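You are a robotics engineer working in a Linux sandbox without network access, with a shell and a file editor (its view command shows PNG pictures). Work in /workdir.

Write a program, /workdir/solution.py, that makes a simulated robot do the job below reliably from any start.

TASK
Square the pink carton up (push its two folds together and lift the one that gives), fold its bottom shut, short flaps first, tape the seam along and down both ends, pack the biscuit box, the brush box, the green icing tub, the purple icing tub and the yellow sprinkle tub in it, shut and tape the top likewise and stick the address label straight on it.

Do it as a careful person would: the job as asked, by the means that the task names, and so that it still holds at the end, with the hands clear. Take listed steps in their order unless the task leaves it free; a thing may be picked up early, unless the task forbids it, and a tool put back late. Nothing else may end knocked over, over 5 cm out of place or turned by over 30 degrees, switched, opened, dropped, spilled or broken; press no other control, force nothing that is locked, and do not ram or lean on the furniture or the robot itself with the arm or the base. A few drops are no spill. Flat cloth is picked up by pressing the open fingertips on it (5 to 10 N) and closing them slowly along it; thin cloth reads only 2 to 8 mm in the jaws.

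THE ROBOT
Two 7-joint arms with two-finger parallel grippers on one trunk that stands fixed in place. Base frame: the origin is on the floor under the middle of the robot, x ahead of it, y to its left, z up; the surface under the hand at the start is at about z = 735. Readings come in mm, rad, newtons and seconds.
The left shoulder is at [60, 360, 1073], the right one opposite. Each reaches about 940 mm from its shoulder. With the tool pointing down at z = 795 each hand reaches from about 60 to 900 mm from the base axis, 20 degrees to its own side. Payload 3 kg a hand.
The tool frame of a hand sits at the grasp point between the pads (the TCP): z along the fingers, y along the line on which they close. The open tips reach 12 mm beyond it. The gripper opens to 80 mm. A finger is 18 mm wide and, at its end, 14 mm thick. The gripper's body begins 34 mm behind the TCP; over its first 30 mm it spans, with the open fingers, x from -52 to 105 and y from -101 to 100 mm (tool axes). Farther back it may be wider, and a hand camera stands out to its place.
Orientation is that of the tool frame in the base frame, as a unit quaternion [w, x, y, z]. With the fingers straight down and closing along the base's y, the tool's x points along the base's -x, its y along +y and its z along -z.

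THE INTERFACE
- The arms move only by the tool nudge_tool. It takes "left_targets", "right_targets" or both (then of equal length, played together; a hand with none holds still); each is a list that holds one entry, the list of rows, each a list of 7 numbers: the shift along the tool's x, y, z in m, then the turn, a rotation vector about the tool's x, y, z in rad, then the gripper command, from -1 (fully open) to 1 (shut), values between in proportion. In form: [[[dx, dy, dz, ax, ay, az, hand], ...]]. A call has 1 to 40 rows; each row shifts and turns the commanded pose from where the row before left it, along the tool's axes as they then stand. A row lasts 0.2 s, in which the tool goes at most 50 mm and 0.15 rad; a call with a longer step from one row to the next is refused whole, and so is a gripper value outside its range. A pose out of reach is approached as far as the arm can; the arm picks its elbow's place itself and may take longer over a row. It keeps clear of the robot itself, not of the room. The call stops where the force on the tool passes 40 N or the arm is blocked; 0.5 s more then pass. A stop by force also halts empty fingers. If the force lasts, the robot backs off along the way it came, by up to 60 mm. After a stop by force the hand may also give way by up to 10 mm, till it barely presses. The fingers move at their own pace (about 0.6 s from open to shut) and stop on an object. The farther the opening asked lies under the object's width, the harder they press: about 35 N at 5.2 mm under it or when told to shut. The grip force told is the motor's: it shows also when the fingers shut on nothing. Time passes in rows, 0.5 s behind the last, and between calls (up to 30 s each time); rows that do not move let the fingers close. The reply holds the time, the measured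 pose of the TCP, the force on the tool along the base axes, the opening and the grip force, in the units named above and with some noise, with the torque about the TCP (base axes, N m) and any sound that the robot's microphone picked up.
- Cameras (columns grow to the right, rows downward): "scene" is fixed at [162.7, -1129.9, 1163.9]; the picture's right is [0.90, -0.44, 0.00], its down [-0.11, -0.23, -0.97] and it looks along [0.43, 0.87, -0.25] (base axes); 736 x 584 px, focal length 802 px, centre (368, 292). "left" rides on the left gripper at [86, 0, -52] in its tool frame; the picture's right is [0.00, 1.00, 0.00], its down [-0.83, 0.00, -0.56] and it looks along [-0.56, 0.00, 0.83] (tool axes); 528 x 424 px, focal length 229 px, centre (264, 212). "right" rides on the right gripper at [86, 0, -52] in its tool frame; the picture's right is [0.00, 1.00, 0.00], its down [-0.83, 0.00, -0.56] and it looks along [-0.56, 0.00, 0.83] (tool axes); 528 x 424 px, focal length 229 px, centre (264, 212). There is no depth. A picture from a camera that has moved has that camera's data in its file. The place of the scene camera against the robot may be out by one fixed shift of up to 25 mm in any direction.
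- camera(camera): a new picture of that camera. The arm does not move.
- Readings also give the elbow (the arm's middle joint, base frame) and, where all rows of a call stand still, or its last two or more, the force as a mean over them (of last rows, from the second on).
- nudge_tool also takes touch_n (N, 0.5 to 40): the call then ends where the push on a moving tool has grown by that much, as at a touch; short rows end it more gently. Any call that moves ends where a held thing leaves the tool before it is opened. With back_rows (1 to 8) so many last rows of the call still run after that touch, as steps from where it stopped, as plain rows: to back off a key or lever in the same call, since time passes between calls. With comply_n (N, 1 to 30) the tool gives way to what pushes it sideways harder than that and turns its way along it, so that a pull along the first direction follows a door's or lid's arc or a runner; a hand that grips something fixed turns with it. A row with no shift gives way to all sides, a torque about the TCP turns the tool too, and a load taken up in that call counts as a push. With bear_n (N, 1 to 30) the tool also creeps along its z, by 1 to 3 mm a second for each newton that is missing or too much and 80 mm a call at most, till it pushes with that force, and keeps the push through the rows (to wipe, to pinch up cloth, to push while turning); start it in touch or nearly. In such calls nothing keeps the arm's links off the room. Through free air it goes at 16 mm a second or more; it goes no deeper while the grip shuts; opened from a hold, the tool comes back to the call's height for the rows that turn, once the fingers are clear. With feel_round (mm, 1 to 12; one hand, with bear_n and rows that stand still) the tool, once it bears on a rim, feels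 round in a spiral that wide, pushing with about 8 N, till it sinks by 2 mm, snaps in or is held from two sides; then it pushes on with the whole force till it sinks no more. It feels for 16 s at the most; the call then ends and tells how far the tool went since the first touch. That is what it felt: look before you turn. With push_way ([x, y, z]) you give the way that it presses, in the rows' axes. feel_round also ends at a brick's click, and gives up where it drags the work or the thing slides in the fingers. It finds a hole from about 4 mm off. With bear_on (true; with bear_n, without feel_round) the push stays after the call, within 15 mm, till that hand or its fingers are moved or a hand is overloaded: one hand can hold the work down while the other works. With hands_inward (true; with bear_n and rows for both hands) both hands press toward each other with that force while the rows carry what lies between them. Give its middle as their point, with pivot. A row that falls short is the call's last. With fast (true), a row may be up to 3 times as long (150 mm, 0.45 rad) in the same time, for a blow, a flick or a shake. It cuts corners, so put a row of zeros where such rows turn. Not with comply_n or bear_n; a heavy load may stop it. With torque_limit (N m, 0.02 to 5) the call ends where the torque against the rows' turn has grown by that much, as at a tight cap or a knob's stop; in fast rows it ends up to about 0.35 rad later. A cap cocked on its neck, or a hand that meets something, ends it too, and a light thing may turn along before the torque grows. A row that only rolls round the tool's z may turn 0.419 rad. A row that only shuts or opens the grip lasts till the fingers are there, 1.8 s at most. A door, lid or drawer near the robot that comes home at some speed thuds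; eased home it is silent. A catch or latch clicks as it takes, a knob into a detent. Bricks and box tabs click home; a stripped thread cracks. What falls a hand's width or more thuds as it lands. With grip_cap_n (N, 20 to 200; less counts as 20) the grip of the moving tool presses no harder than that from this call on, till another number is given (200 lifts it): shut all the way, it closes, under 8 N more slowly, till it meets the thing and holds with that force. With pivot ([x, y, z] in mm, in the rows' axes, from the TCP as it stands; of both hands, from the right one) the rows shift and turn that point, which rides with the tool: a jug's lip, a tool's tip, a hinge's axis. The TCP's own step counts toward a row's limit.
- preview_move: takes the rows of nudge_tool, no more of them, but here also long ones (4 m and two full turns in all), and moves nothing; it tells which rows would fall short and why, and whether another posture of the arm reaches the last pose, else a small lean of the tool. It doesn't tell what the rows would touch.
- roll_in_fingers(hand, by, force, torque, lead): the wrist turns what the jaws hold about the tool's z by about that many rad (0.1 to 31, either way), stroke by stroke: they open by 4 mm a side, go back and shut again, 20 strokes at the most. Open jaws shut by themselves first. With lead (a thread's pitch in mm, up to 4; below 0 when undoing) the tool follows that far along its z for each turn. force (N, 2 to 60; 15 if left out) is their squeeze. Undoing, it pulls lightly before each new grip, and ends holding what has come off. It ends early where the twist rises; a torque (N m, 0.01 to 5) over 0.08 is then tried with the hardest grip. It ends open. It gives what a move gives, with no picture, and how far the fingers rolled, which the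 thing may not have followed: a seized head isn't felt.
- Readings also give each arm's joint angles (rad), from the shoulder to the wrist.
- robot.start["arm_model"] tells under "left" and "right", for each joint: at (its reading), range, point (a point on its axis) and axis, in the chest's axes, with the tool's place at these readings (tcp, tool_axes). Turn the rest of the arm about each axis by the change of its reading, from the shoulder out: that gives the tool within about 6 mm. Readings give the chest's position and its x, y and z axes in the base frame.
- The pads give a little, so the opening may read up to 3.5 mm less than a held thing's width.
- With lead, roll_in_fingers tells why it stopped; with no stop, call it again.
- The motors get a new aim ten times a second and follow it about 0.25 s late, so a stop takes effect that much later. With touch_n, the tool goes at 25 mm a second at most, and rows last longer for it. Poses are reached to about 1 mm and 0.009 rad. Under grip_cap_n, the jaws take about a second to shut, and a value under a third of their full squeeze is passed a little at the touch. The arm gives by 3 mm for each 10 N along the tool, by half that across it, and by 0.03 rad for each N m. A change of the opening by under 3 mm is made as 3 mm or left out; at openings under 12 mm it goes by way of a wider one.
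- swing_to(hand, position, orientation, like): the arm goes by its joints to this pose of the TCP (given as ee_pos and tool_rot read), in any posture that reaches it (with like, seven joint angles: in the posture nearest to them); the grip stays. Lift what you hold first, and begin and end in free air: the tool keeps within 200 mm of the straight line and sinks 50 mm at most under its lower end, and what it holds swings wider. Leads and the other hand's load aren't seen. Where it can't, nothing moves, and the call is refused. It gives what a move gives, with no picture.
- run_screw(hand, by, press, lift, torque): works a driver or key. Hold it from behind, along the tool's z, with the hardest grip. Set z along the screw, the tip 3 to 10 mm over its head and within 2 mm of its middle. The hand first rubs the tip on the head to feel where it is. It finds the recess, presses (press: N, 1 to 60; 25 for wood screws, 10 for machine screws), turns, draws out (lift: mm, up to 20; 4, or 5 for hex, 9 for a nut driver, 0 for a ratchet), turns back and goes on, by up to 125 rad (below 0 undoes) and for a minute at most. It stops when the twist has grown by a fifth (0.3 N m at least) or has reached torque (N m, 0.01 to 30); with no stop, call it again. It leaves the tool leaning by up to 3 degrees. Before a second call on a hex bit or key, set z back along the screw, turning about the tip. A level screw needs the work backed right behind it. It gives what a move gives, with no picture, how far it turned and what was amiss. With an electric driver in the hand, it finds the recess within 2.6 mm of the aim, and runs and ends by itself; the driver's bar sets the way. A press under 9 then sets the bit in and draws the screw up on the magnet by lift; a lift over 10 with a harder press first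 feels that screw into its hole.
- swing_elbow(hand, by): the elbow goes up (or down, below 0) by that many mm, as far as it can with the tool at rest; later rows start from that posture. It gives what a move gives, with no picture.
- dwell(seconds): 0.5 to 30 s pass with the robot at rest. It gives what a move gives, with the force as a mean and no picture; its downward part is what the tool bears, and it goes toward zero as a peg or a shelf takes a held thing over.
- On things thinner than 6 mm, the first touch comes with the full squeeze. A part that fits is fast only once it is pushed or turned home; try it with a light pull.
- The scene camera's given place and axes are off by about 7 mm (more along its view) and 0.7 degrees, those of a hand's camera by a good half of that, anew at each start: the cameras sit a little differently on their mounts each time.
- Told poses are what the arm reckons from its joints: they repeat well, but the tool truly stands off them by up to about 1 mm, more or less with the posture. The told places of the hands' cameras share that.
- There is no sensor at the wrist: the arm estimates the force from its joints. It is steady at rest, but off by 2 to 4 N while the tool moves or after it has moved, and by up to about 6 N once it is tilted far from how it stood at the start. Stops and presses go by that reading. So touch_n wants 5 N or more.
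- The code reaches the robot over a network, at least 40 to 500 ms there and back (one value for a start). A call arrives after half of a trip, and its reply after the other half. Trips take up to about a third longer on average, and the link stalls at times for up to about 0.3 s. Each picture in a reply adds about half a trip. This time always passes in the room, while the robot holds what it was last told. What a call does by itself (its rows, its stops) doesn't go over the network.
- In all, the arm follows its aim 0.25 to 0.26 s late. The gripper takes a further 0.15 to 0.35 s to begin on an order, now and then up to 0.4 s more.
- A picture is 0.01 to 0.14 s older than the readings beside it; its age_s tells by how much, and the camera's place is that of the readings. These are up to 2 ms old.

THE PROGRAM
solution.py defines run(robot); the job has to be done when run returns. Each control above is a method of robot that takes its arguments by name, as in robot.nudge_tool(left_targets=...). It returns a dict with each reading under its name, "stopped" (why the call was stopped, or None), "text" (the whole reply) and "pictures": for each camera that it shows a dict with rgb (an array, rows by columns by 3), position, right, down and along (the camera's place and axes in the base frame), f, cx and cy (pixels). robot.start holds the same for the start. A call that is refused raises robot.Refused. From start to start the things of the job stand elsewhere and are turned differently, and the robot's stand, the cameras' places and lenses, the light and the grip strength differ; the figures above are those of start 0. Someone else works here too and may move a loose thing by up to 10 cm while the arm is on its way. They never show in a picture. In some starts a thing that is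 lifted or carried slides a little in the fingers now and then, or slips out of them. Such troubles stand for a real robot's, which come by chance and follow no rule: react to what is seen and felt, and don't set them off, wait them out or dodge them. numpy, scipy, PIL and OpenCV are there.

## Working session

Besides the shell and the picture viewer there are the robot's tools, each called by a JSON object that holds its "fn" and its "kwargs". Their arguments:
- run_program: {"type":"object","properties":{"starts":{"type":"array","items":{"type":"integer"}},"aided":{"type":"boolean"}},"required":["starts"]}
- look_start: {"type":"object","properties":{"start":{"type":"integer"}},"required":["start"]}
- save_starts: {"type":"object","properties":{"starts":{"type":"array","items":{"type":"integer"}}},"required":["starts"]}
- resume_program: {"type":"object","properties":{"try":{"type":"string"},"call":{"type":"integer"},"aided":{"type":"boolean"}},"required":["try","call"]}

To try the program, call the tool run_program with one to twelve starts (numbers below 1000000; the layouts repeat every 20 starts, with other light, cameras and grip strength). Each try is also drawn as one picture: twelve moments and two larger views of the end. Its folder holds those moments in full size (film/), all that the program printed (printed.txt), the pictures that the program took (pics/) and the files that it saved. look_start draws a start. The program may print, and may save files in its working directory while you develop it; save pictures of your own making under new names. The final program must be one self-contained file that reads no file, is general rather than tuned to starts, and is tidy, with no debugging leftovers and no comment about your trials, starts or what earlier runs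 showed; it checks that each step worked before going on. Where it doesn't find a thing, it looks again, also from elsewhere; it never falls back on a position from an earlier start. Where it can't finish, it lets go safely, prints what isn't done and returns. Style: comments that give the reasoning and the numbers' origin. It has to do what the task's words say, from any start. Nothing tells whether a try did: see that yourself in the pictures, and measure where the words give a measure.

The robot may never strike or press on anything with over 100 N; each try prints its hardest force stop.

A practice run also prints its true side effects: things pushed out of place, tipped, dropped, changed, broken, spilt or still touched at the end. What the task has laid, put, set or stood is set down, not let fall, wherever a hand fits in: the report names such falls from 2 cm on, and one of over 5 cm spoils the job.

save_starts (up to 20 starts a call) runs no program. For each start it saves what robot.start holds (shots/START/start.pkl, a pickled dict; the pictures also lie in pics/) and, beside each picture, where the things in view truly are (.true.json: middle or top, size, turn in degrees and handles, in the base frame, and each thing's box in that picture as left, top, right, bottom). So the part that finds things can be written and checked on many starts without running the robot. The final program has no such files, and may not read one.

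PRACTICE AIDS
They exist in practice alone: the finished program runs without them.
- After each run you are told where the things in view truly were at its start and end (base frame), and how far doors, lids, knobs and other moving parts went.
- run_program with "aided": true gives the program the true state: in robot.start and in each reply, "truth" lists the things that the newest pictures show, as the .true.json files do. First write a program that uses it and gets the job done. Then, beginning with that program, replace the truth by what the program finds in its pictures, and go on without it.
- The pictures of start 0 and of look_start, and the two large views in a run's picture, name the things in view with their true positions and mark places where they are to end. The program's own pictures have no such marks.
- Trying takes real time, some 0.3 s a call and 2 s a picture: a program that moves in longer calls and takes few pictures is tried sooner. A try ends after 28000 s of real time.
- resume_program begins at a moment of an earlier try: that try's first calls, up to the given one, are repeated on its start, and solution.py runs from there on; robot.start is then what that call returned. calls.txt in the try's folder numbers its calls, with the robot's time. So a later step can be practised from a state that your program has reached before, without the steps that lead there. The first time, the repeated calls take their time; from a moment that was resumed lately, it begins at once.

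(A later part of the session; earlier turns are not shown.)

```bash
cd /workdir; cat dev/kin2.py dev/gun0.py dev/model0.py dev/plan0.py
```

```text
class Arm:
    """Kinematics of one arm from robot.start['arm_model'], for many postures at once."""
    # Balls (x, y, z, radius; tool frame) that wrap the gripper's body, its camera and the wrist.
    HAND = np.array([[0, y, -66, 33] for y in (-72, -36, 0, 36, 72)] + [[0, y, -110, 28] for y in (-62, 62)] +
                    [[86, 0, -52, 20], [55, 0, -78, 12], [-36, 0, -66, 18],
                     [0, 0, -115, 44], [0, 0, -160, 46], [0, 0, -207, 52], [0, 0, -240, 46]], float)
    RADII = np.r_[65, 70, 60, 58, 36, 50, 55, HAND[:, 3]]
    def __init__(s, model, chest, side):
        s.side = side
        s.q0 = np.array(model['at']); s.lim = np.array(model['range'])
        s.pt = np.array(model['point']) + chest; s.ax = np.array([unit(a) for a in model['axis']])
        s.tcp = np.array(model['tcp']) + chest; s.R0 = np.array(model['tool_axes']).T
        s.K = np.array([np.cross(np.eye(3), a) for a in s.ax]); s.K2 = s.K @ s.K
    def fk(s, q):
        d = (q - s.q0)[:, :, None, None]
        Rs = np.eye(3) + np.sin(d) * s.K + (1 - np.cos(d)) * s.K2
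        n = len(q); R = np.tile(np.eye(3), (n, 1, 1)); t = np.zeros((n, 3))
        pts = np.empty((n, 7, 3)); axs = np.empty((n, 7, 3))
        for i in range(7):
            pts[:, i] = R @ s.pt[i] + t; axs[:, i] = R @ s.ax[i]
            R = R @ Rs[:, i]; t = pts[:, i] - R @ s.pt[i]
        return R @ s.tcp + t, R @ s.R0, pts, axs
    def balls(s, q):
        P, Q, pts, axs = s.fk(q.reshape(-1, 7))
        elbow, wrist, beam = pts[:, 3], pts[:, 4], -s.side * 80 * axs[:, 5]
        start = wrist - 384 * np.sign(np.sum(axs[:, 4] * (wrist - elbow), 1, keepdims=True)) * axs[:, 4]
        at = lambda k: start + k * (wrist - start)
        links = np.stack([(pts[:, 1] + 2 * pts[:, 2]) / 3, elbow, at(0.2), at(0.45), at(0.72) + beam, wrist + beam, wrist], 1)
        hand = P[:, None] + s.HAND[:, :3] @ Q.transpose(0, 2, 1)
        return np.concatenate([links, hand], 1).reshape(*q.shape[:-1], -1, 3)
    def ik(s, p, R, q, iters=3):
        for k in range(iters + 1):
            P, Q, pts, axs = s.fk(q)
            e = np.hstack([(p - P) / 300, Rot.from_matrix(R @ Q.transpose(0, 2, 1)).as_rotvec()])
            err = np.abs(e).max(1)
            if k == iters or err.max() < 2e-3: break
            Jt = np.concatenate([np.cross(axs, P[:, None] - pts) / 300, axs], 2)
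            dq = (Jt @ np.linalg.solve(Jt.transpose(0, 2, 1) @ Jt + 1e-3 * np.eye(6), e[..., None]))[..., 0]
            q = np.clip(q + dq * np.minimum(1, 0.4 / (np.abs(dq).max(1, keepdims=True) + 1e-9)), s.lim[:, 0], s.lim[:, 1])
        return q, err
    def postures(s, p, R, now, n=90):
        rng = np.random.default_rng(0)
        q = rng.uniform([-1.0, -0.6, -1.0, 1.2, -2.3, -0.3, -3.4], [1.4, 1.0, 1.0, 2.8, 2.3, 2.8, 1.9], (n, 7))
        q[0] = now; q[1:20] = now + rng.normal(0, 0.3, (19, 7))
        q, err = s.ik(p, R, np.clip(q, *s.lim.T), 40)
        keep = []
        for x in q[err < 3e-3]:
            if all(np.abs(x - y).max() > 0.12 for y in keep): keep.append(x)
        return np.array(keep).reshape(-1, 7)
    def margin(s, q): return np.minimum(q - s.lim[:, 0], s.lim[:, 1] - q).min(-1)
    def follow(s, q, poses):
        """Postures along a path, as the robot's least-motion solver takes them."""
        Q, E = [], []
        for p, R in poses:
            q, err = s.ik(p, R, q); Q.append(q); E.append(err)
        return np.array(Q), np.array(E)
def dense(ways, step=40, turn=0.15):
    """ways: hand -> poses, equal lengths; the same with poses in between"""
    out = {h: [w[0][:2]] for h, w in ways.items()}
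    for k in range(1, len(next(iter(ways.values())))):
        n = max(int(np.ceil(max(np.linalg.norm(w[k][0] - w[k - 1][0]) / step, Rot.from_matrix(w[k - 1][1].T @ w[k][1]).magnitude() / turn, 1))) for w in ways.values())
        for h, w in ways.items(): out[h] += interp(*w[k - 1][:2], *w[k][:2], n)
    return out
def gap(a, b):
    """least gap between two arms' balls (..., n, 3); the hands themselves are placed on purpose and left out"""
    d = np.linalg.norm(a[..., :, None, :] - b[..., None, :, :], axis=-1) - Arm.RADII[:, None] - Arm.RADII
    d[..., 7:17, 7:17] = 1e3
    return d.min((-1, -2))
def room(arm, balls):
    """least gap of the arm's balls to the wall, the table, and the robot's trunk"""
    r = Arm.RADII
    g = np.minimum(535 - balls[..., 1] - r, np.hypot(balls[..., 0] + 20, balls[..., 1]) - 150 - r)
    g[..., :7] = np.minimum(g[..., :7], balls[..., :7, 2] - r[:7] - 830)
    return g.min(-1)
def plan(arms, now, ways):
    """postures at the start of the ways that suit their whole length: list of (score, {hand: q})"""
    P = dense(ways); cand = {}
    for h in HANDS:
        k = arms[h]
        if h not in ways:
            cand[h] = (now[h][None], np.ones(1), np.zeros(1), k.balls(now[h][None])[None]); continue
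        q = k.postures(*P[h][0], now[h])
        if not len(q): return []
        Q, E = k.follow(q, P[h]); B = k.balls(Q)
        sc = np.minimum(k.margin(Q).min(0) - 10 * np.maximum(E.max(0) - 0.01, 0), room(k, B).min(0) / 100)
        sc = np.minimum(sc, (B[:, :, 1, 2].min(0) - 1050) / 300)
        # a smooth path, a short swing and an upright elbow are liked
        cost = 0.02 * np.linalg.norm(q - now[h], axis=1) + 0.1 * np.abs(np.diff(Q, axis=0, append=Q[-1:])).max((0, 2)) + 0.03 * np.abs(Q[:, :, [0, 2]]).mean((0, 2))
        top = np.argsort(cost - np.minimum(sc, 0.35))[:12]
        cand[h] = (q[top], sc[top], cost[top], B[::3, top])
    (ql, sl, cl, Bl), (qr, sr, cr, Br) = cand['left'], cand['right']
    sc = np.minimum(np.minimum(sl[:, None], sr), gap(Bl[:, :, None], Br[:, None]).min(0) / 100)
    tot = np.minimum(sc, 0.3) + 0.3 * (np.minimum(sl, 0.35)[:, None] + np.minimum(sr, 0.35)) - cl[:, None] - cr
    order = np.dstack(np.unravel_index(np.argsort(-tot, axis=None), tot.shape))[0]
    return [(sc[i, j], {'left': ql[i], 'right': qr[j]}) for i, j in order]
def gun_truth(b, *cams):
    b.truth = {}
    for c in cams or ('scene',): b.cam(c)
    g = b.truth.get('red tape gun')
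    if g:
        R, p = b.R('right'), b.pos('right')
        print('   gun', g['centre'], g['yaw'], g['tilt'], 'in tool: centre', R.T @ (A(*g['centre']) - p), 'handle', R.T @ (A(*g['handles'][0]) - p), 'torque', b.last['right_torque'])
    print([ (n, {k: v for k, v in t.items() if k != 'name'}) for n, t in b.truth.items() if 'tape' in n and n != 'red tape gun'])
GRIP = A(42, 0, 0); ROLLER = A(235.7, -30.1, 0)
G2T = rot(Y, -23) @ DOWN      # tool axes in the gun's frame
def gun_pose(roller, s, lam):
    """roller centre, travel direction s, lean lam (deg, handle leading +)"""
    gx = -(s * sind(lam) + Z * cosd(lam)); gy = -(s * cosd(lam) - Z * sind(lam))
    G = np.column_stack([gx, gy, np.cross(gx, gy)])
    return roller + G @ (GRIP - ROLLER), G @ G2T
def pick_gun(b):
    b.cam('scene'); g = b.truth.get('red tape gun') or {'yaw': 9, 'handles': [[452, -381, 764]]}; G = rot(Z, g['yaw'])
    p = A(*g['handles'][0]) + G @ GRIP; R = G @ G2T
    return [(p + Z * 250, R), (p + Z * 120, R), (p + Z * 30, R), (p, R), (p + Z * 250, R)]
def hold_way(C, a, along=-72):
    R = frame(-Z, -a)
    return [(C + a * along + Z * z, R) for z in (190, 90, 70, 3 + 12.4 - 4)]
def roller_now(b):
    G = b.R('right') @ G2T.T
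    return b.pos('right') + G @ (ROLLER - GRIP)
def tape_info(b, *cams):
    b.truth = {}
    for c in cams or ('scene',): b.cam(c)
    g = b.truth.get('red tape gun'); R, p = b.R('right'), b.pos('right')
    print('   roller', roller_now(b), 'gun in tool', g and R.T @ (A(*g['centre']) - p), g and R.T @ (A(*g['handles'][0]) - p), 'tq', b.last['right_torque'])
    print('   ', ' '.join(f"{''.join(w[0] for w in n.split()[2:])}={t['now']:.1f}" for n, t in sorted(b.truth.items()) if 'now' in t and n.startswith('pink')), [(t['centre'], t['yaw'], t['tilt']) for n, t in b.truth.items() if n == 'pink carton'],
          [(n, {k: v for k, v in t.items() if k != 'name'}) for n, t in b.truth.items() if 'tape' in n and n != 'red tape gun'])
def brief(b, tag, cam='scene'):
    b.truth = {}; b.cam(cam); g = b.truth.get('red tape gun'); R, p = b.R('right'), b.pos('right')
    c = b.truth.get('pink carton')
    print(tag, 'roller', roller_now(b), 'F', b.force('right'), 'tq', b.last['right_torque'], 'w', b.last['right_grip_width'], 'h', g and R.T @ (A(*g['handles'][0]) - p),
          c and (c['centre'], c['yaw'], c['tilt']), [t['now'] for n, t in sorted(b.truth.items()) if n.endswith(('front bottom flap', 'back bottom flap'))])
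def pressed(top, s, al, up, psi, N, lam):
    """roller on the surface point (al, up) whose normal leans psi from the vertical toward s, pressing with N"""
    nrm = Z * cosd(psi) + s * sind(psi); ax = s * sind(lam) + Z * cosd(lam); F = -N * nrm
    give = 1.7 * F - 1.47 * ax * (ax @ F)
    return gun_pose(top + s * al + Z * up + 13 * nrm + give, s, lam)
def press_pose(p, d, lean):
    R = frame(-Z * cosd(lean) - d * sind(lean), d); return p - R @ A(9, 0, 12.4), R
MODEL = {'left': {'at': [0.07435, -0.25045, 0.085, 2.34852, 0.0274, 1.04423, 0.14923], 'range': [[-2.86234, 2.86234], [-1.72788, 1.72788], [-2.86234, 2.86234], [0.10472, 3.03687], [-2.86234, 2.86234], [-0.57596, 3.12414], [-3.64774, 2.07694]], 'point': [[60.0, 360.0, 0.0], [60.0, 360.0, 0.0], [-18.1, 365.8, 306.1], [60.8, 352.9, 326.5], [429.9, 297.2, 204.3], [429.9, 297.2, 204.3], [516.8, 284.4, 97.2]], 'axis': [[0.0, 0.0, -1.0], [0.0743, 0.9972, 0.0], [0.2472, -0.0184, -0.9688], [0.156, 0.9875, 0.021], [-0.8548, 0.1243, 0.5038], [0.1424, 0.9898, -0.0027], [0.0018, 0.0024, 1.0]], 'slides': [False, False, False, False, False, False, False], 'tcp': [516.6, 284.2, -2.8], 'tool_axes': [[-1.0, -0.0063, 0.0019], [-0.0063, 1.0, -0.0024], [-0.0018, -0.0024, -1.0]]}, 'right': {'at': [0.35744, 0.18919, 0.06912, 2.05844, -0.01676, 0.89396, 0.43651], 'range': [[-2.86234, 2.86234], [-1.72788, 1.72788], [-2.86234, 2.86234], [0.10472, 3.03687], [-2.86234, 2.86234], [-0.57596, 3.12414], [-3.64774, 2.07694]], 'point': [[60.0, -360.0, 0.0], [60.0, -360.0, 0.0], [115.7, -339.2, 310.4], [189.4, -305.6, 294.9], [508.3, -158.7, 118.9], [508.3, -158.7, 118.9], [588.1, -121.5, 12.0]], 'axis': [[0.0, 0.0, 1.0], [-0.3499, 0.9368, 0.0], [0.1761, 0.0658, 0.9822], [-0.4125, 0.9109, 0.013], [0.7071, 0.3292, -0.6258], [-0.4221, 0.9066, -0.0001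], [0.0006, 0.0002, -1.0]], 'slides': [False, False, False, False, False, False, False], 'tcp': [588.2, -121.5, -88.0], 'tool_axes': [[-1.0, 0.0008, -0.0006], [0.0008, 1.0, 0.0002], [0.0006, 0.0002, -1.0]]}}
def ready(b, ways, width=None):
    """swing to the ways' first poses in the postures that suit the whole ways"""
    if not hasattr(b, 'arm'):
        b.arm = {k: Arm(b.r.start['arm_model'][k] if 'arm_model' in b.r.start else MODEL[k], A(0, 0, 1073), sd) for k, sd in zip(HANDS, (1, -1))}
    now = {h: np.array(b.last[h + '_joint angles']) for h in HANDS}
    opts = plan(b.arm, now, ways)
    if width is not None: b.path({h: [(None, None, width)] for h in ways})
    for h in ways:
        for sc, q in opts[:20]:
            try:
                b.swing(h, *ways[h][0][:2], like=q[h]); print('ready', h, '%.2f' % sc, np.round(q[h], 2).tolist()); break
            except b.r.Refused as e: print('refused', h, e)
        else: raise RuntimeError('no swing')
        opts = [o for o in opts if o[1][h] is q[h] or np.allclose(o[1][h], q[h])]
def box_truth(b, cams=('scene',), up=False):
    b.truth = {}
    for c in cams: b.cam(c)
    T = b.truth; c = T['pink carton']; a = A(cosd(c['yaw']), sind(c['yaw']), 0)
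    th = [T[n]['now'] for n in T if n.endswith(('left wall', 'right wall'))] + [180 - T[n]['now'] for n in T if n.endswith('back wall')]
    n = np.cross(Z, a) * (-1 if up else 1)
    C = A(*c['centre']) + n * (1.5 + 75 * sind(th[0])) + a * 75 * cosd(th[0]) + Z * 50.5
    print('box', C, c['yaw'], c['tilt'], ' '.join(f"{''.join(w[0] for w in n.split()[2:])}={t['now']:.1f}" for n, t in sorted(T.items()) if 'now' in t and n.startswith('pink')))
    if a[1] > 0: a = -a
    return C, a, np.cross(Z, a)
HOME = {'left': (A(480, 280, 1120), DOWN), 'right': (A(480, -280, 1120), DOWN)}
```

```bash
cd /workdir; cat dev/stand0.py dev/flap0.py dev/move0.py dev/e18.py dev/e11.py
```

```text
def standup_ways(o, u, C2, yaw2, peak=131, V=-32, ll=45, lr=45):
    """o: front wall centre on the table; C2: where the carton is to stand; yaw2: its u there. Returns lists of (left, right) poses."""
    v = np.cross(Z, u)
    e = lambda a: u * cosd(a) + Z * sind(a)
    def L(p, lean):
        R = frame(e(lean - 90), -e(lean)); return p - R @ A(-9, 0, 12.4), R
    def Rr(p, lean):
        R = frame(e(-90 - lean), -e(180 - lean)); return p - R @ A(-9, 0, 12.4), R
    P = lambda uu, z: o * A(1, 1, 0) + u * uu + v * V + Z * z
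    def state(th, beta, mid, ll, lr, ov, T=np.eye(3)):
        d = 210 * e(beta - th / 2) + 150 * e(beta + th / 2); n = unit(d)
        l, r = L(-d / 2 + n * ov, ll), Rr(d / 2 - n * ov, lr)
        return (mid + T @ l[0], T @ l[1]), (mid + T @ r[0], T @ r[1])
    ontable = lambda th, ll, lr, ov: state(th, th / 2, P(-105, 737.5) + (210 * e(0) + 150 * e(th)) / 2, ll, lr, ov)
    arc = lambda th, ov: Rr(P(105 + 150 * cosd(th) - ov, 739.5 + 150 * sind(th)), 5)
    W = {}
    W['over'] = [(L(P(-115, 900), 4), Rr(P(264, 900), 5))]
    W['near'] = [(L(P(-115, 760), 4), Rr(P(264, 760), 5))]
    W['down'] = [(L(P(-115, 737), 4), Rr(P(264, 745), 5))]
    pushed = L(P(-94, 737), 4)
    W['push'] = [(pushed, Rr(P(244, 745), 5))]
    W['crack'] = [(pushed, arc(th, 11)) for th in (4, 6, 8)]
    W['open'] = [ontable(12, 4, 5, 10), ontable(16, 4, 5, 9), ontable(20, 4, 5, 8)]
    W['lift'] = [state(20, 6, P(73, 800), 4, 5, 8), state(20, 0, P(73, 850), 20, 20, 8), state(20, 0, P(73, 925), 45, 45, 8)]
    mid0 = P(73, 925); mid1 = A(C2[0], C2[1], 925)
    dyaw = yaw2 - (np.degrees(np.arctan2(u[1], u[0])) - 45)
    T = lambda k: rot(Z, dyaw * k) @ rot(u, -90)
    W['turn'] = [state(20, 0, mid0 + (mid1 - mid0) * k, 45, 45, 8, rot(u, -90 * k)) for k in np.linspace(0, 1, 11)]
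    W['square'] = [state(th, 0, mid1.copy(), 45, 45, ov, T(k)) for th, ov, k in ((30, 6, 0), (40, 4.5, .1), (50, 3.5, .3), (60, 3, .5), (75, 2.5, .75), (90, 2, 1))]
    mid1[2] = 735 + 126 - V + 3
    W['bend'] = [state(th, 0, mid1.copy(), ll, lr, 2, T(1)) for th in (90, 100, 110, 120, peak - 2)]
    mid1[2] -= 3
    W['free'] = [state(th, 0, mid1.copy(), ll, lr, 2, T(1)) for th in (peak - 2, 115, 100, 85, 70)]
    l, r = W['free'][-1]
    W['away'] = [tuple((p - R[:, 2] * 15 + Z * z, R) for p, R in (l, r)) for z in (0, 150)]
    return W
def both(b, w, **kw): return b.path({'left': [s[0] for s in w], 'right': [s[1] for s in w]}, **kw)
def home(b):
    for h in HANDS: ready(b, {h: [HOME[h]]})
def outer(h, w, d, up=110, out=50):
    p, R = w[0]
    return [(p + Z * up + d * out + Y * (60 if h == 'left' else -60), R), (p + Z * up, R)] + w
def edge(hinge, d, inward, up, lean, side=-1):
    """fingertip's inner (side -1) or outer edge at this place from the hinge; d points outward"""
    R = frame(-Z * cosd(lean) - d * sind(lean), d)
    return hinge - d * inward + Z * up - R @ A(9 * side, 0, 12.4), R
def polar(hinge, d, phi, r, lean, side=-1, off=0):
    return edge(hinge, d, r * sind(phi) - off * cosd(phi), r * cosd(phi) + off * sind(phi), lean, side)
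def near_far(n):
    if n[1] < -0.05 or (abs(n[1]) <= 0.05 and n[0] > 0): n = -n
    return (('left', n), ('right', -n))
def splay_ways(C, n):
    return {h: outer(h, [polar(C + d * 75, d, -k, 60, 12, 1) for k in (-8, *range(10, 91, 10))], d, 60) for h, d in near_far(n)}
def splay_long(b):
    C, a, n = box_truth(b)
    ready(b, splay_ways(C, n), 0)
    C, a, n = box_truth(b); ways = splay_ways(C, n)
    b.path({h: ways[h][1:3] for h in HANDS}, step=15)
    b.path({h: ways[h][3:] for h in HANDS}, step=8); st(b)
    b.path({h: ways[h][:5:-1] + [(ways[h][6][0] + Z * 130, None)] for h in HANDS}, step=15)
def short_ways(C, a):
    ways = {}
    for h, d in (('left', -a), ('right', a)):
        H = C + d * 105 - Z * 3.5
        w = [edge(H, d, -14, 70, 12)] + [polar(H, d, phi, r, 12, -1, 1) for phi, r in ((0, 70), (15, 69), (30, 67), (45, 64), (60, 61), (77, 58))]
        w += [polar(H, d, phi, r, lean, 1) for phi, r, lean in ((90, 40, 12), (105, 39, 10), (120, 39, 7), (132, 39, 4), (142, 40, 2), (151, 40, 0), (159, 39.5, 0))]
        ways[h] = outer(h, w, d, 60, 0)
    return ways
def fold_short(b):
    C, a, n = box_truth(b)
    ready(b, short_ways(C, a), 50)
    C, a, n = box_truth(b); ways = short_ways(C, a)
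    b.path({h: ways[h][1:3] for h in HANDS}, step=15); st(b)
    for i, j in ((3, 10), (10, 16)):
        b.path({h: ways[h][i:j] for h in HANDS}, step=6, still=2); st(b); box_truth(b)
    b.dwell(8)
    b.path({h: ways[h][14:8:-1] + [(ways[h][9][0] + Z * 120, None)] for h in HANDS}, step=10); st(b); box_truth(b)
def long_ways(C, n):
    ways = {}
    for h, d in near_far(n):
        H = C + d * 75
        w = [edge(H, d, -70, 40, 0)] + [edge(H, d, 75 * sind(phi) - 3, 75 * cosd(phi) - 12 - (phi + 45) / 8, 0) for phi in (-45, -30, -15, 0)]
        w += [polar(H, d, phi, r, lean, -1, 2) for phi, r, lean in ((10, 56, 2), (20, 54, 5), (35, 50, 9), (50, 46, 13), (65, 42, 16), (74, 40, 16))]
        w += [polar(H, d, 92, 25, 18, 1, 2)]
        ways[h] = outer(h, w, d, 110, 0)
    return ways
def fold_long(b):
    C, a, n = box_truth(b)
    ready(b, long_ways(C, n), 80)
    C, a, n = box_truth(b); ways = long_ways(C, n)
    b.path({h: ways[h][1:3] for h in HANDS}, step=15); st(b)
    for i, j in ((3, 8), (8, 10), (10, 14)):
        rep = b.path({h: ways[h][i:j] for h in HANDS}, step=5, still=2); st(b); box_truth(b)
        if rep['stopped']: break
    b.dwell(8)
    b.path({h: ways[h][12:9:-1] + [(ways[h][10][0] + Z * 120, None)] for h in HANDS}, step=10); st(b); box_truth(b)
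def clasp(P, T, pitch, gap):
    """both hands on the end walls. P: middle between the contacts, T: carton axes (a, n, up); gap: fingertips off the walls"""
    out = {}
    for h, sg in (('left', -1), ('right', 1)):
        d, up = T[:, 0] * sg, T[:, 2]
        R = frame(-d * cosd(pitch) - up * sind(pitch), d * sind(pitch) - up * cosd(pitch)); e = 9 if pitch > 0 else -9
        out[h] = (P + d * (108 + gap) + up * e - R @ A(-e, 0, 12.4), R)
    return out
def ways_of(lst): return {h: [x[h] for x in lst] for h in HANDS}
def axes(a): return np.column_stack([a, np.cross(Z, a), Z])
def shift_ways(C, a, C2, a2, z):
    P, P2 = A(C[0], C[1], z), A(C2[0], C2[1], z); T = axes(a)
    dy = np.degrees(np.arctan2(np.cross(a, a2)[2], a @ a2))
    lst = [clasp(P + Z * 150, T, 45, 45), clasp(P, T, 45, 25), clasp(P, T, 45, 2), clasp(P, T, 45, -3.5)]
    lst += [clasp(P + (P2 - P) * k + Z * 14, rot(Z, dy * k) @ T, 45, -3.5) for k in np.linspace(0, 1, 7)]
    lst += [clasp(P2, axes(a2), 45, -3.5), clasp(P2, axes(a2), 45, 25), clasp(P2 + Z * 150, axes(a2), 45, 45)]
    return ways_of(lst)
def part(w, i, j=None): return {h: w[h][i:j] for h in w}
def shift(b, C2, a2, z=865):
    C, a, n = box_truth(b)
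    ready(b, shift_ways(C, a, C2, a2, z), 80)
    C, a, n = box_truth(b); w = shift_ways(C, a, C2, a2, z)
    b.path(part(w, 0, 2), step=20); b.path(part(w, 2, 3), step=5); st(b)
    b.path(part(w, 3, 4), step=2, still=3); st(b); box_truth(b)
    b.path(part(w, 4, 11), step=5, turn=0.04, still=3); st(b); box_truth(b)
    b.path(part(w, 11, 12), step=3, still=3); st(b); box_truth(b)
    b.path(part(w, 12, 13), step=3); b.path(part(w, 13), step=20); box_truth(b)
def tape(b):
    C, a, n = box_truth(b); s = -a; top = C + Z * 3; side = -np.cross(Z, s); L = 75
    G = lambda *x: pressed(top, s, *x)
    P = lambda al, up, lam: gun_pose(top + s * al + Z * up, s, lam)
    def say(tag): print(tag, roller_now(b), b.force('right'), b.last['right_torque'], b.last['right_grip_width'], 'L', b.force('left'))
    hw = hold_way(C, a)
    ready(b, {'left': hw + [press_pose(top + s * 82 - Z * 3, s, k) for k in (0, 58)]}, 80)
    b.path({'left': hw[1:3]}); b.move('left', *hw[3], step=4, still=2)
    b.path({'left': [press_pose(top + s * 82 - Z * 3, s, k) for k in (0, 15, 30, 45, 58)]}, turn=0.08); b.jaws('left', 56, still=3); st(b)
    keep, b.last['left_joint angles'] = b.last['left_joint angles'], [0.0, -0.1, 0, 2.0, 0, 1.3, 0]
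    w = [P(-170, 60, 0), P(-140, -45, 0), P(-115, -45, 5), P(-115, 10, 5), P(100, 10, 15), P(98, 10, L), P(125, 0, L), P(115, -52, L), P(120, -68, 38), P(150, -60, 45)]
    ready(b, {'right': w})
    C, a, n = box_truth(b); s = -a; top = C + Z * 3
    b.move('right', *P(-140, -45, 5), step=15); b.move('right', *P(-125, -45, 5), step=5, still=2); say('pre')
    b.move('right', *P(-112, -45, 5), step=2, still=3); say('touch')
    b.move('right', *P(-110, -1, 5), step=3, still=3); say('up')
    b.path({'right': [G(-108, -1, -70, 5.5, 5), G(-107.5, -0.5, -45, 6, 5), G(-107, 0, -20, 8, 5), G(-105, 0, 0, 10, 5)]}, step=2, still=3); say('corner')
    b.path({'right': [G(-80, 0, 0, 9, 5), G(10, 0, 0, 8, 10)]}, step=5, still=3); say('mid')
    b.by('left', Z * 30 + s * 20, step=5)
    b.by('left', Z * 100 + s * 150 + X * 100, step=30); ready(b, {'left': [(A(580, 420, 1200), DOWN)]})
    b.path({'right': [G(70, 0, 0, 8, 12), G(101, 0, 0, 8, 15)]}, step=5, still=3); say('end'); box_truth(b)
    b.path({'right': [G(98, 0, 0, 4, 30), P(96, 13, 50), P(96, 13, L)]}, step=5, turn=0.06, still=3); say('lean')
    C, a, n = box_truth(b); s = -a; top = C + Z * 3
    hold = press_pose(top + side * 62 - s * 10 - Z * 10, side * cosd(20) + s * sind(20), 20)
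    park = (hold[0] + Z * 110 + side * 40, hold[1])
    ready(b, {'left': [park, (hold[0] + Z * 25, hold[1]), hold]}, 80)
    b.move('left', hold[0] + Z * 25, step=15); b.move('left', *hold, step=3, still=2); st(b)
    C, a, n = box_truth(b); s = -a; top = C + Z * 3
    b.path({'right': [P(104, 8, L), P(118, 8, L), P(124, 2, L), P(124, -3, L)]}, step=2, still=3); say('out')
    b.move('right', *P(112, -3, L), step=2, still=3); say('in')
    b.move('right', *P(110, -25, L), step=3, still=3); say('down')
    b.move('right', *P(108, -48, L), step=3, still=3); say('down'); box_truth(b)
    b.move('right', *P(118, -48, L), step=3); b.move('right', *P(116, -64, 55), step=3, turn=0.05, still=2); say('low')
    for lam in (48, 44, 40, 36):
        b.move('right', *P(114, -64, lam), step=2, turn=0.04, still=3); say(lam)
    b.move('right', *P(150, -60, 45), step=3, still=2); say('off')
    b.move('left', *park, step=15); ready(b, {'left': [(A(580, 420, 1200), DOWN)]})
    for x in ((150, 45, 35), (100, 60, 25), (50, 60, 20), (0, 60, 20), (-60, 60, 20), (-200, 100, 10)):
        b.move('right', *P(*x), step=15); say(x)
    ready(b, {'left': [cam_pose(top + s * 300 + Z * 100, top + s * 100 - Z * 30, -side)]}); b.cam('left'); box_truth(b)
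def take_gun(b):
    w = pick_gun(b); b.gun_way = w
    ready(b, {'right': w}, 50)
    b.path({'right': w[1:3]}); b.move('right', *w[3], step=5); b.jaws('right', 0, still=4); st(b, 'gripped')
    b.by('right', Z * 20, step=4); b.move('right', *w[4], step=20)
def put_gun(b, w):
    ready(b, {'right': w}); b.path({'right': w[1:3]}, step=20); b.move('right', w[3][0] + Z * 3, step=3, still=2); st(b, 'down')
    b.jaws('right', 50, still=4); b.move('right', *w[1], step=10); b.move('right', *w[0])
def run(robot):
    b = Bot(robot)
    shift(b, A(490, -40, 0), -Y); home(b)
    splay_long(b); home(b); fold_short(b); home(b); fold_long(b); home(b)
    take_gun(b); tape(b); home_left = ready(b, {'left': [HOME['left']]}); put_gun(b, b.gun_way); home(b); box_truth(b)
def run(robot):
    b = Bot(robot)
    c = b.truth['pink carton']; o = A(*c['centre']); u = A(cosd(c['yaw']), sind(c['yaw']), 0)
    W = standup_ways(o, u, A(455, -10, 0), -105, peak=133, V=-35)
    w = sum(W.values(), [])
    for j, h in enumerate(HANDS): ready(b, h, [x[j] for x in w], 0)
    both(b, W['near']); both(b, W['down'], step=10); st(b)
    both(b, W['push'], step=5, still=3); st(b)
    both(b, W['crack'], step=3, still=2); st(b); angles(b)
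    both(b, W['open'], step=4, still=2); st(b); angles(b)
    both(b, W['lift'], step=6, turn=0.05, still=2); st(b); angles(b)
    both(b, W['turn'], step=10, turn=0.06, still=2); st(b); angles(b)
    both(b, W['square'], step=6, turn=0.06, still=2); st(b); angles(b)
    both(b, W['bend'], step=6, still=2); st(b); angles(b)
    both(b, W['free'], step=4); both(b, W['away'], step=20); angles(b)
    home(b)
    C, a, n = box_truth(b)
    if C[2] < 900: return
    splay_long(b, C, a, n); home(b)
    C, a, n = box_truth(b)
    ways = {}
    for h, d in (('left', -a), ('right', a)):
        H = C + d * 105 - Z * 3
        w = [flap_pose(H, d, phi, r, 15) for phi, r in ((0, 68), (15, 68), (30, 67), (45, 66), (60, 65), (75, 63), (90, 60), (105, 58), (120, 56), (135, 54))]
        ways[h] = [(w[0][0] + d * 12 + Z * 90, w[0][1]), (w[0][0] + d * 12, w[0][1])] + w
        ready(b, h, ways[h])
    b.path({h: ways[h][1:2] for h in HANDS}, step=15); st(b)
    for i in range(2, 12):
        b.path({h: ways[h][i:i + 1] for h in HANDS}, step=6, still=2); st(b); box_truth(b)
    b.path({h: [(ways[h][-1][0] + Z * 150, None)] for h in HANDS}, step=10); st(b); box_truth(b)
    home(b)
```

```bash
cd /workdir; cat dev/e15.py dev/e16.py dev/e14.py dev/e12.py dev/e13.py dev/e17.py; cat dev/b.sh dev/last.sh dev/pic.sh dev/rect.py dev/truths.py dev/scan1.py; cat shots/4/pics/*scene.true.json | head -c 5000
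```

```text
def run(robot):
    b = Bot(robot)
    C, a, n = box_truth(b); s = -a; top = C + Z * 3
    G = lambda *x: pressed(top, s, *x)
    b.path({'left': [press_pose(top + s * 82 - Z * 3, s, k) for k in (0, 15, 30, 45, 58)]}, turn=0.08); b.jaws('left', 56, still=3); st(b)
    C, a, n = box_truth(b); s = -a; top = C + Z * 3
    b.move('right', *G(-120, -45, -90, 0, 0), step=5)
    b.move('right', *G(-108, -45, -90, 5.5, 0), step=2, still=3); brief(b, 'touch')
    b.move('right', *G(-108, -1, -90, 5, 0), step=3, still=3); brief(b, 'up')
    b.path({'right': [G(-108, -1, -70, 5, 0), G(-107.5, -0.5, -45, 6, 0), G(-107, 0, -20, 8, 0), G(-105, 0, 0, 10, 0)]}, step=2, still=3); brief(b, 'corner')
    b.path({'right': [G(-80, 0, 0, 9, 5), G(10, 0, 0, 8, 10)]}, step=5, still=3); brief(b, 'mid')
    b.by('left', Z * 30 + s * 20, step=5)
    b.by('left', Z * 100 + s * 150 + X * 100, step=30); ready(b, {'left': [(A(600, 430, 1250), DOWN)]})
    b.path({'right': [G(70, 0, 0, 8, 12), G(90, 0, 0, 7, 15)]}, step=5, still=3); brief(b, 'end')
    b.path({'right': [G(92, 0, 0, 5, 30), G(96, 0, 0, 4, 50)]}, step=5, turn=0.06, still=3); brief(b, 'lean')
    side = -np.cross(Z, s)
    hold = press_pose(top + side * 62 - s * 10 - Z * 9, side * cosd(20) + s * sind(20), 20)
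    b.jaws('left', 80)
    park = (hold[0] + Z * 110 + side * 40, hold[1])
    ready(b, {'left': [park, (hold[0] + Z * 25, hold[1]), hold]})
    b.move('left', hold[0] + Z * 25, step=15); b.move('left', *hold, step=3, still=2); st(b); brief(b, 'held')
    b.move('right', *G(106, 0, 0, 5, 50), step=3)
    for psi in (25, 50, 70, 90):
        b.move('right', *G(107, -1, psi, {25: 6, 50: 10}.get(psi, 8), 50), step=2, still=3); brief(b, psi)
    for up in (-25, -55):
        b.move('right', *G(108, up, 90, 8.5, 52), step=3, still=3); brief(b, up)
    for lam in (46, 42, 38, 34):
        b.move('right', *G(108, -55, 90, 6, lam), step=3, turn=0.04, still=3); brief(b, lam)
    b.by('right', s * 40, step=3, still=2); brief(b, 'off')
    b.move('left', *park, step=15); ready(b, {'left': [(A(600, 430, 1250), DOWN)]})
    b.by('right', Z * 150, step=20); b.by('right', -s * 400, step=20)
    ready(b, {'left': [cam_pose(top + s * 300 + Z * 100, top + s * 100 - Z * 30, -side)]}); b.cam('left')
def run(robot):
    b = Bot(robot)
    C, a, n = box_truth(b); s = -a; top = C + Z * 3
    G = lambda *x: pressed(top, s, *x); side = -np.cross(Z, s)
    L = 65
    P = lambda al, up, lam=L: gun_pose(top + s * al + Z * up, s, lam)
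    def say(tag):
        b.dwell(1); print(tag, roller_now(b), b.force('right'), b.last['right_torque'], b.last['right_grip_width'], b.force('left'))
    b.move('right', *G(102, 0, 0, 5, 53), step=3)
    b.path({'right': [P(116, 5, 53), P(121, 0, 53), P(121, -6, L)]}, step=2, turn=0.05); say('out')
    b.path({'right': [P(109, -6), P(96, -48)]}, step=2); say('down')
    for lam in (55, 48, 44, 40, 36, 32, 28):
        b.move('right', *P(108, -50, lam), step=2, turn=0.04); say(lam)
    b.move('right', *P(125, -50, 40), step=3, still=2); brief(b, 'off')
    b.by('left', Z * 60 + side * 40, step=15); b.by('left', side * 80, step=15)
    ready(b, {'left': [cam_pose(top + s * 190 + side * 200 + Z * 70, top + s * 110 - Z * 30, -s)]})
    b.move('right', *P(148, -35, 55), step=3, turn=0.05, still=2); brief(b, 'off', 'left')
    for k in range(5):
        b.move('right', *P(148, 30 * k, 45 - 5 * k), step=5); say(k)
    b.cam('left')
def run(robot):
    b = Bot(robot)
    splay_long(b); home(b); fold_short(b); home(b); fold_long(b); home(b)
    def tw(top, s):
        return [gun_pose(top - s * 170 + Z * 60, s, 0), gun_pose(top - s * 140 - Z * 45, s, 0), gun_pose(top - s * 120 + Z * 12, s, 0), gun_pose(top - s * 60 + Z * 12, s, 10), gun_pose(top + s * 60 + Z * 12, s, 45), gun_pose(top + s * 120 - Z * 45, s, 50)]
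    w = pick_gun(b)
    ready(b, {'right': w}, 50)
    b.path({'right': w[1:3]}); b.move('right', *w[3], step=5); b.jaws('right', 0, still=4); st(b, 'gripped')
    b.by('right', Z * 20, step=4); b.move('right', *w[4], step=20); tape_info(b)
    C, a, n = box_truth(b); s = -a; top = C + Z * 3
    hw = hold_way(C, a)
    ready(b, {'left': hw}, 80)
    b.path({'left': hw[1:3]}); b.move('left', *hw[3], step=4, still=2); st(b, 'hold'); box_truth(b)
    w = tw(top, s)
    ready(b, {'right': w}); st(b); tape_info(b)
    b.move('right', *w[1], step=15, still=2); st(b); tape_info(b)
def run(robot):
    b = Bot(robot)
    C, a, n = box_truth(b)
    splay_long(b, C, a, n); home(b)
    C, a, n = box_truth(b)
    ways = {}
    for h, d in (('left', -a), ('right', a)):
        H = C + d * 105 - Z * 3
        w = [flap_pose(H, d, phi, r, 15) for phi, r in ((0, 68), (15, 68), (30, 67), (45, 66), (60, 65), (75, 63), (90, 60), (105, 58), (120, 56), (135, 54))]
        ways[h] = outer(h, [(w[0][0] + d * 12, w[0][1])] + w, d, 60, 0)
    ready(b, ways)
    b.path({h: ways[h][1:3] for h in HANDS}, step=15); st(b)
    for i in range(3, 13):
        b.path({h: ways[h][i:i + 1] for h in HANDS}, step=6, still=2); st(b); box_truth(b)
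    b.path({h: [(ways[h][-1][0] + Z * 150, None)] for h in HANDS}, step=10); st(b); box_truth(b)
    home(b)
def run(robot):
    b = Bot(robot)
    splay_long(b); home(b)
    fold_short(b); home(b)
    fold_long(b); home(b); box_truth(b)
def run(robot):
    b = Bot(robot)
    b.cam('scene'); g = b.truth['red tape gun']; G = rot(Z, g['yaw']); o = A(*g['handles'][0]); print(g)
    for e, t in (((205, 0, 150), (215, 0, 0)), ((130, -10, 150), (215, 0, 0)), ((200, -110, 130), (215, 0, 0))):
        ready(b, {'right': [cam_pose(o + G @ A(*e), o + G @ A(*t), -G[:, 1])]}); b.cam('right')
#!/bin/bash
cd /workdir; cat dev/lib0.py dev/kin2.py dev/gun0.py dev/model0.py dev/plan0.py dev/stand0.py dev/flap0.py dev/move0.py dev/$1.py > solution.py
#!/bin/bash
d=$(ls -d /workdir/runs/*/ | tail -1); echo $d; cut -c1-${1:-260} $d/log.txt
#!/bin/bash
# pic.sh n cols scale [cam]
cd /workdir; d=$(ls -d runs/*/ | tail -1); python3 dev/mont.py v/m.png $2 $3 $(ls ${d}pics/*${4:-scene}.png | tail -$1 | sed "s/$/$5/")
import sys,cv2,numpy as np,json
def load(f):
    c=json.load(open(f[:-4]+'.json')); c={k:np.array(v) for k,v in c.items()}; c['rgb']=cv2.imread(f); return c
def proj(c,P):
    d=np.asarray(P,float)-c['position']; z=d@c['along']
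    return np.stack([c['cx']+c['f']*(d@c['right'])/z-0.5, c['cy']+c['f']*(d@c['down'])/z-0.5],-1)
def rect(c,o,u,v,ur,vr,s,grid=10):
    o,u,v=map(lambda a:np.array(a,float),(o,u,v))
    U,V=np.meshgrid(np.arange(ur[0],ur[1],1/s),np.arange(vr[1],vr[0],-1/s))
    px=proj(c,o+U[...,None]*u+V[...,None]*v).astype(np.float32)
    im=cv2.remap(c['rgb'],px[...,0],px[...,1],cv2.INTER_CUBIC)
    if grid:
        ov=im.copy()
        for a in range(int(np.ceil(ur[0]/grid))*grid,int(ur[1]),grid):
            x=int((a-ur[0])*s); cv2.line(ov,(x,0),(x,im.shape[0]),(255,255,0),1); cv2.putText(im,str(a),(x+1,10),0,0.35,(255,0,0),1);cv2.putText(ov,str(a),(x+1,10),0,0.35,(255,0,0),1)
        for a in range(int(np.ceil(vr[0]/grid))*grid,int(vr[1]),grid):
            y=int((vr[1]-a)*s); cv2.line(ov,(0,y),(im.shape[1],y),(255,255,0),1); cv2.putText(im,str(a),(0,y-1),0,0.35,(255,0,0),1);cv2.putText(ov,str(a),(0,y-1),0,0.35,(255,0,0),1)
        im=cv2.addWeighted(im,0.7,ov,0.3,0)
    return im
import json,glob
def things(i):
    seen={}
    for f in sorted(glob.glob(f'/workdir/shots/{i}/pics/000_*.true.json')):
        for t in json.load(open(f))['things']: seen[t['name']]=t
    return seen
def carton(i):
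    T=things(i)
    if 'pink carton' in T: c=T['pink carton']; return A(*c['centre']),c['yaw']
    w=T.get('pink carton back wall') 
    v=-A(*w['axis'])*np.sign(-w['axis'][0]); u=np.cross(v,Z)
    return A(*w['centre'][:2],737)-u*150, round(float(np.degrees(np.arctan2(u[1],u[0]))))
import sys, json, pickle, numpy as np
src = ''.join(open(f'dev/{n}.py').read() for n in ('lib0','kin2','gun0','model0','plan0','stand0','flap0','move0'))
src = src.replace("_LOG = open('log.txt', 'w')", "_LOG = sys.stdout")
exec(src)
arms = {k: Arm(MODEL[k], A(0, 0, 1073), sd) for k, sd in zip(HANDS, (1, -1))}
NOW = {'left': A(0.27, -0.4, -0.07, 2.36, -0.03, 1.18, 0.22), 'right': A(0.06, -0.4, 0.11, 2.36, 0.05, 1.18, 0.15)}
{"time_s": 0.0, "things": [{"name": "pink carton", "centre": [505.0, 48.0, 737.0], "size": [210.0, 101.0, 4.0], "yaw": -88.0, "tilt": 0, "foot_top_z": [735.0, 738.0]}, {"name": "biscuit box", "centre": [765.0, 119.0, 752.0], "size": [105.0, 52.0, 34.0], "yaw": -30.0, "tilt": 0, "foot_top_z": [735.0, 769.0], "box": [408, 311, 466, 336]}, {"name": "pink carton inside", "top": [460.0, 46.0, 813.0], "size": [198.0, 138.0], "yaw": -88.0}, {"name": "brush box", "centre": [735.0, -85.0, 745.0], "size": [140.0, 34.0, 20.0], "yaw": -105.0, "tilt": 0, "foot_top_z": [735.0, 755.0], "box": [465, 341, 520, 382]}, {"name": "green icing tub", "centre": [747.0, -213.0, 753.0], "size": [48.0, 48.0, 36.0], "yaw": -69.0, "tilt": 0, "foot_top_z": [735.0, 771.0], "box": [537, 361, 574, 397]}, {"name": "purple icing tub", "centre": [537.0, 416.0, 753.0], "size": [48.0, 48.0, 36.0], "yaw": -84.0, "tilt": 0, "foot_top_z": [735.0, 771.0], "box": [260, 294, 283, 315]}, {"name": "yellow sprinkle tub", "centre": [409.0, 281.0, 753.0], "size": [48.0, 48.0, 36.0], "yaw": -60.0, "tilt": 0, "foot_top_z":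 [735.0, 771.0], "box": [212, 314, 239, 339]}, {"name": "address label", "centre": [744.0, 262.0, 810.0], "size": [76.0, 114.0, 0.0], "yaw": -62.0, "tilt": 0, "foot_top_z": [809.0, 811.0], "box": [360, 275, 421, 288]}, {"name": "pink carton back top flap", "centre": [600.0, -98.0, 746.0], "handles": [[630.0, -97.0, 746.0]], "moves": "turns", "axis": [-0.04, 1.0, 0.0], "pivot": [562.0, -100.0, 746.0], "now": 0.0, "shut_open": [90.0, 0.0], "box": [363, 352, 482, 405]}, {"name": "pink carton right top flap", "centre": [597.0, -128.0, 739.0], "handles": [[627.0, -127.0, 739.0]], "moves": "turns", "axis": [0.04, -1.0, 0.03], "pivot": [559.0, -130.0, 739.0], "now": -0.0, "shut_open": [90.0, 0.0], "box": [436, 400, 463, 409]}, {"name": "pink carton back wall", "centre": [511.0, -102.0, 746.0], "moves": "turns", "axis": [-1.0, -0.04, 0.0], "pivot": [516.0, -207.0, 744.0], "now": 178.0, "shut_open": [90.0, 0.0], "box": [300, 359, 441, 423]}, {"name": "pink carton right wall", "centre": [513.0, -132.0, 739.0], "moves": "turns", "axis": [-1.0, -0.04, 0.0], "pivot": [509.0, -57.0, 738.0], "now": 2.0, "shut_open": [90.0, 0.0], "box": [370, 408, 438, 425]}, {"name": "pink carton back bottom flap", "centre": [423.0, -106.0, 746.0], "handles": [[394.0, -141.0, 746.0]], "moves": "turns", "axis": [0.04, -1.0, 0.0], "pivot": [461.0, -104.0, 746.0], "now": 0.0, "shut_open": [90.0, 0.0], "box": [252, 370, 367, 436]}, {"name": "pink carton right bottom flap", "centre": [428.0, -136.0, 739.0], "handles": [[397.0, -113.0, 739.0]], "moves": "turns", "axis": [-0.04, 1.0, -0.03], "pivot": [466.0, -134.0, 739.0], "now": -0.0, "shut_open": [90.0, 0.0], "box": [269, 398, 370, 439]}, {"name": "pink carton front top flap", "centre": [594.0, 52.0, 737.0], "handles": [[623.0, 53.0, 737.0]], "moves": "turns",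 "axis": [0.04, -1.0, 0.0], "pivot": [555.0, 50.0, 737.0], "now": 0.0, "shut_open": [90.0, 0.0]}, {"name": "red tape gun", "centre": [541.0, -348.0, 764.0], "size": [307.0, 125.0, 58.0], "yaw": 9.0, "tilt": 0, "foot_top_z": [735.0, 793.0], "handles": [[452.0, -381.0, 764.0]], "box": [380, 389, 634, 516]}]}
```

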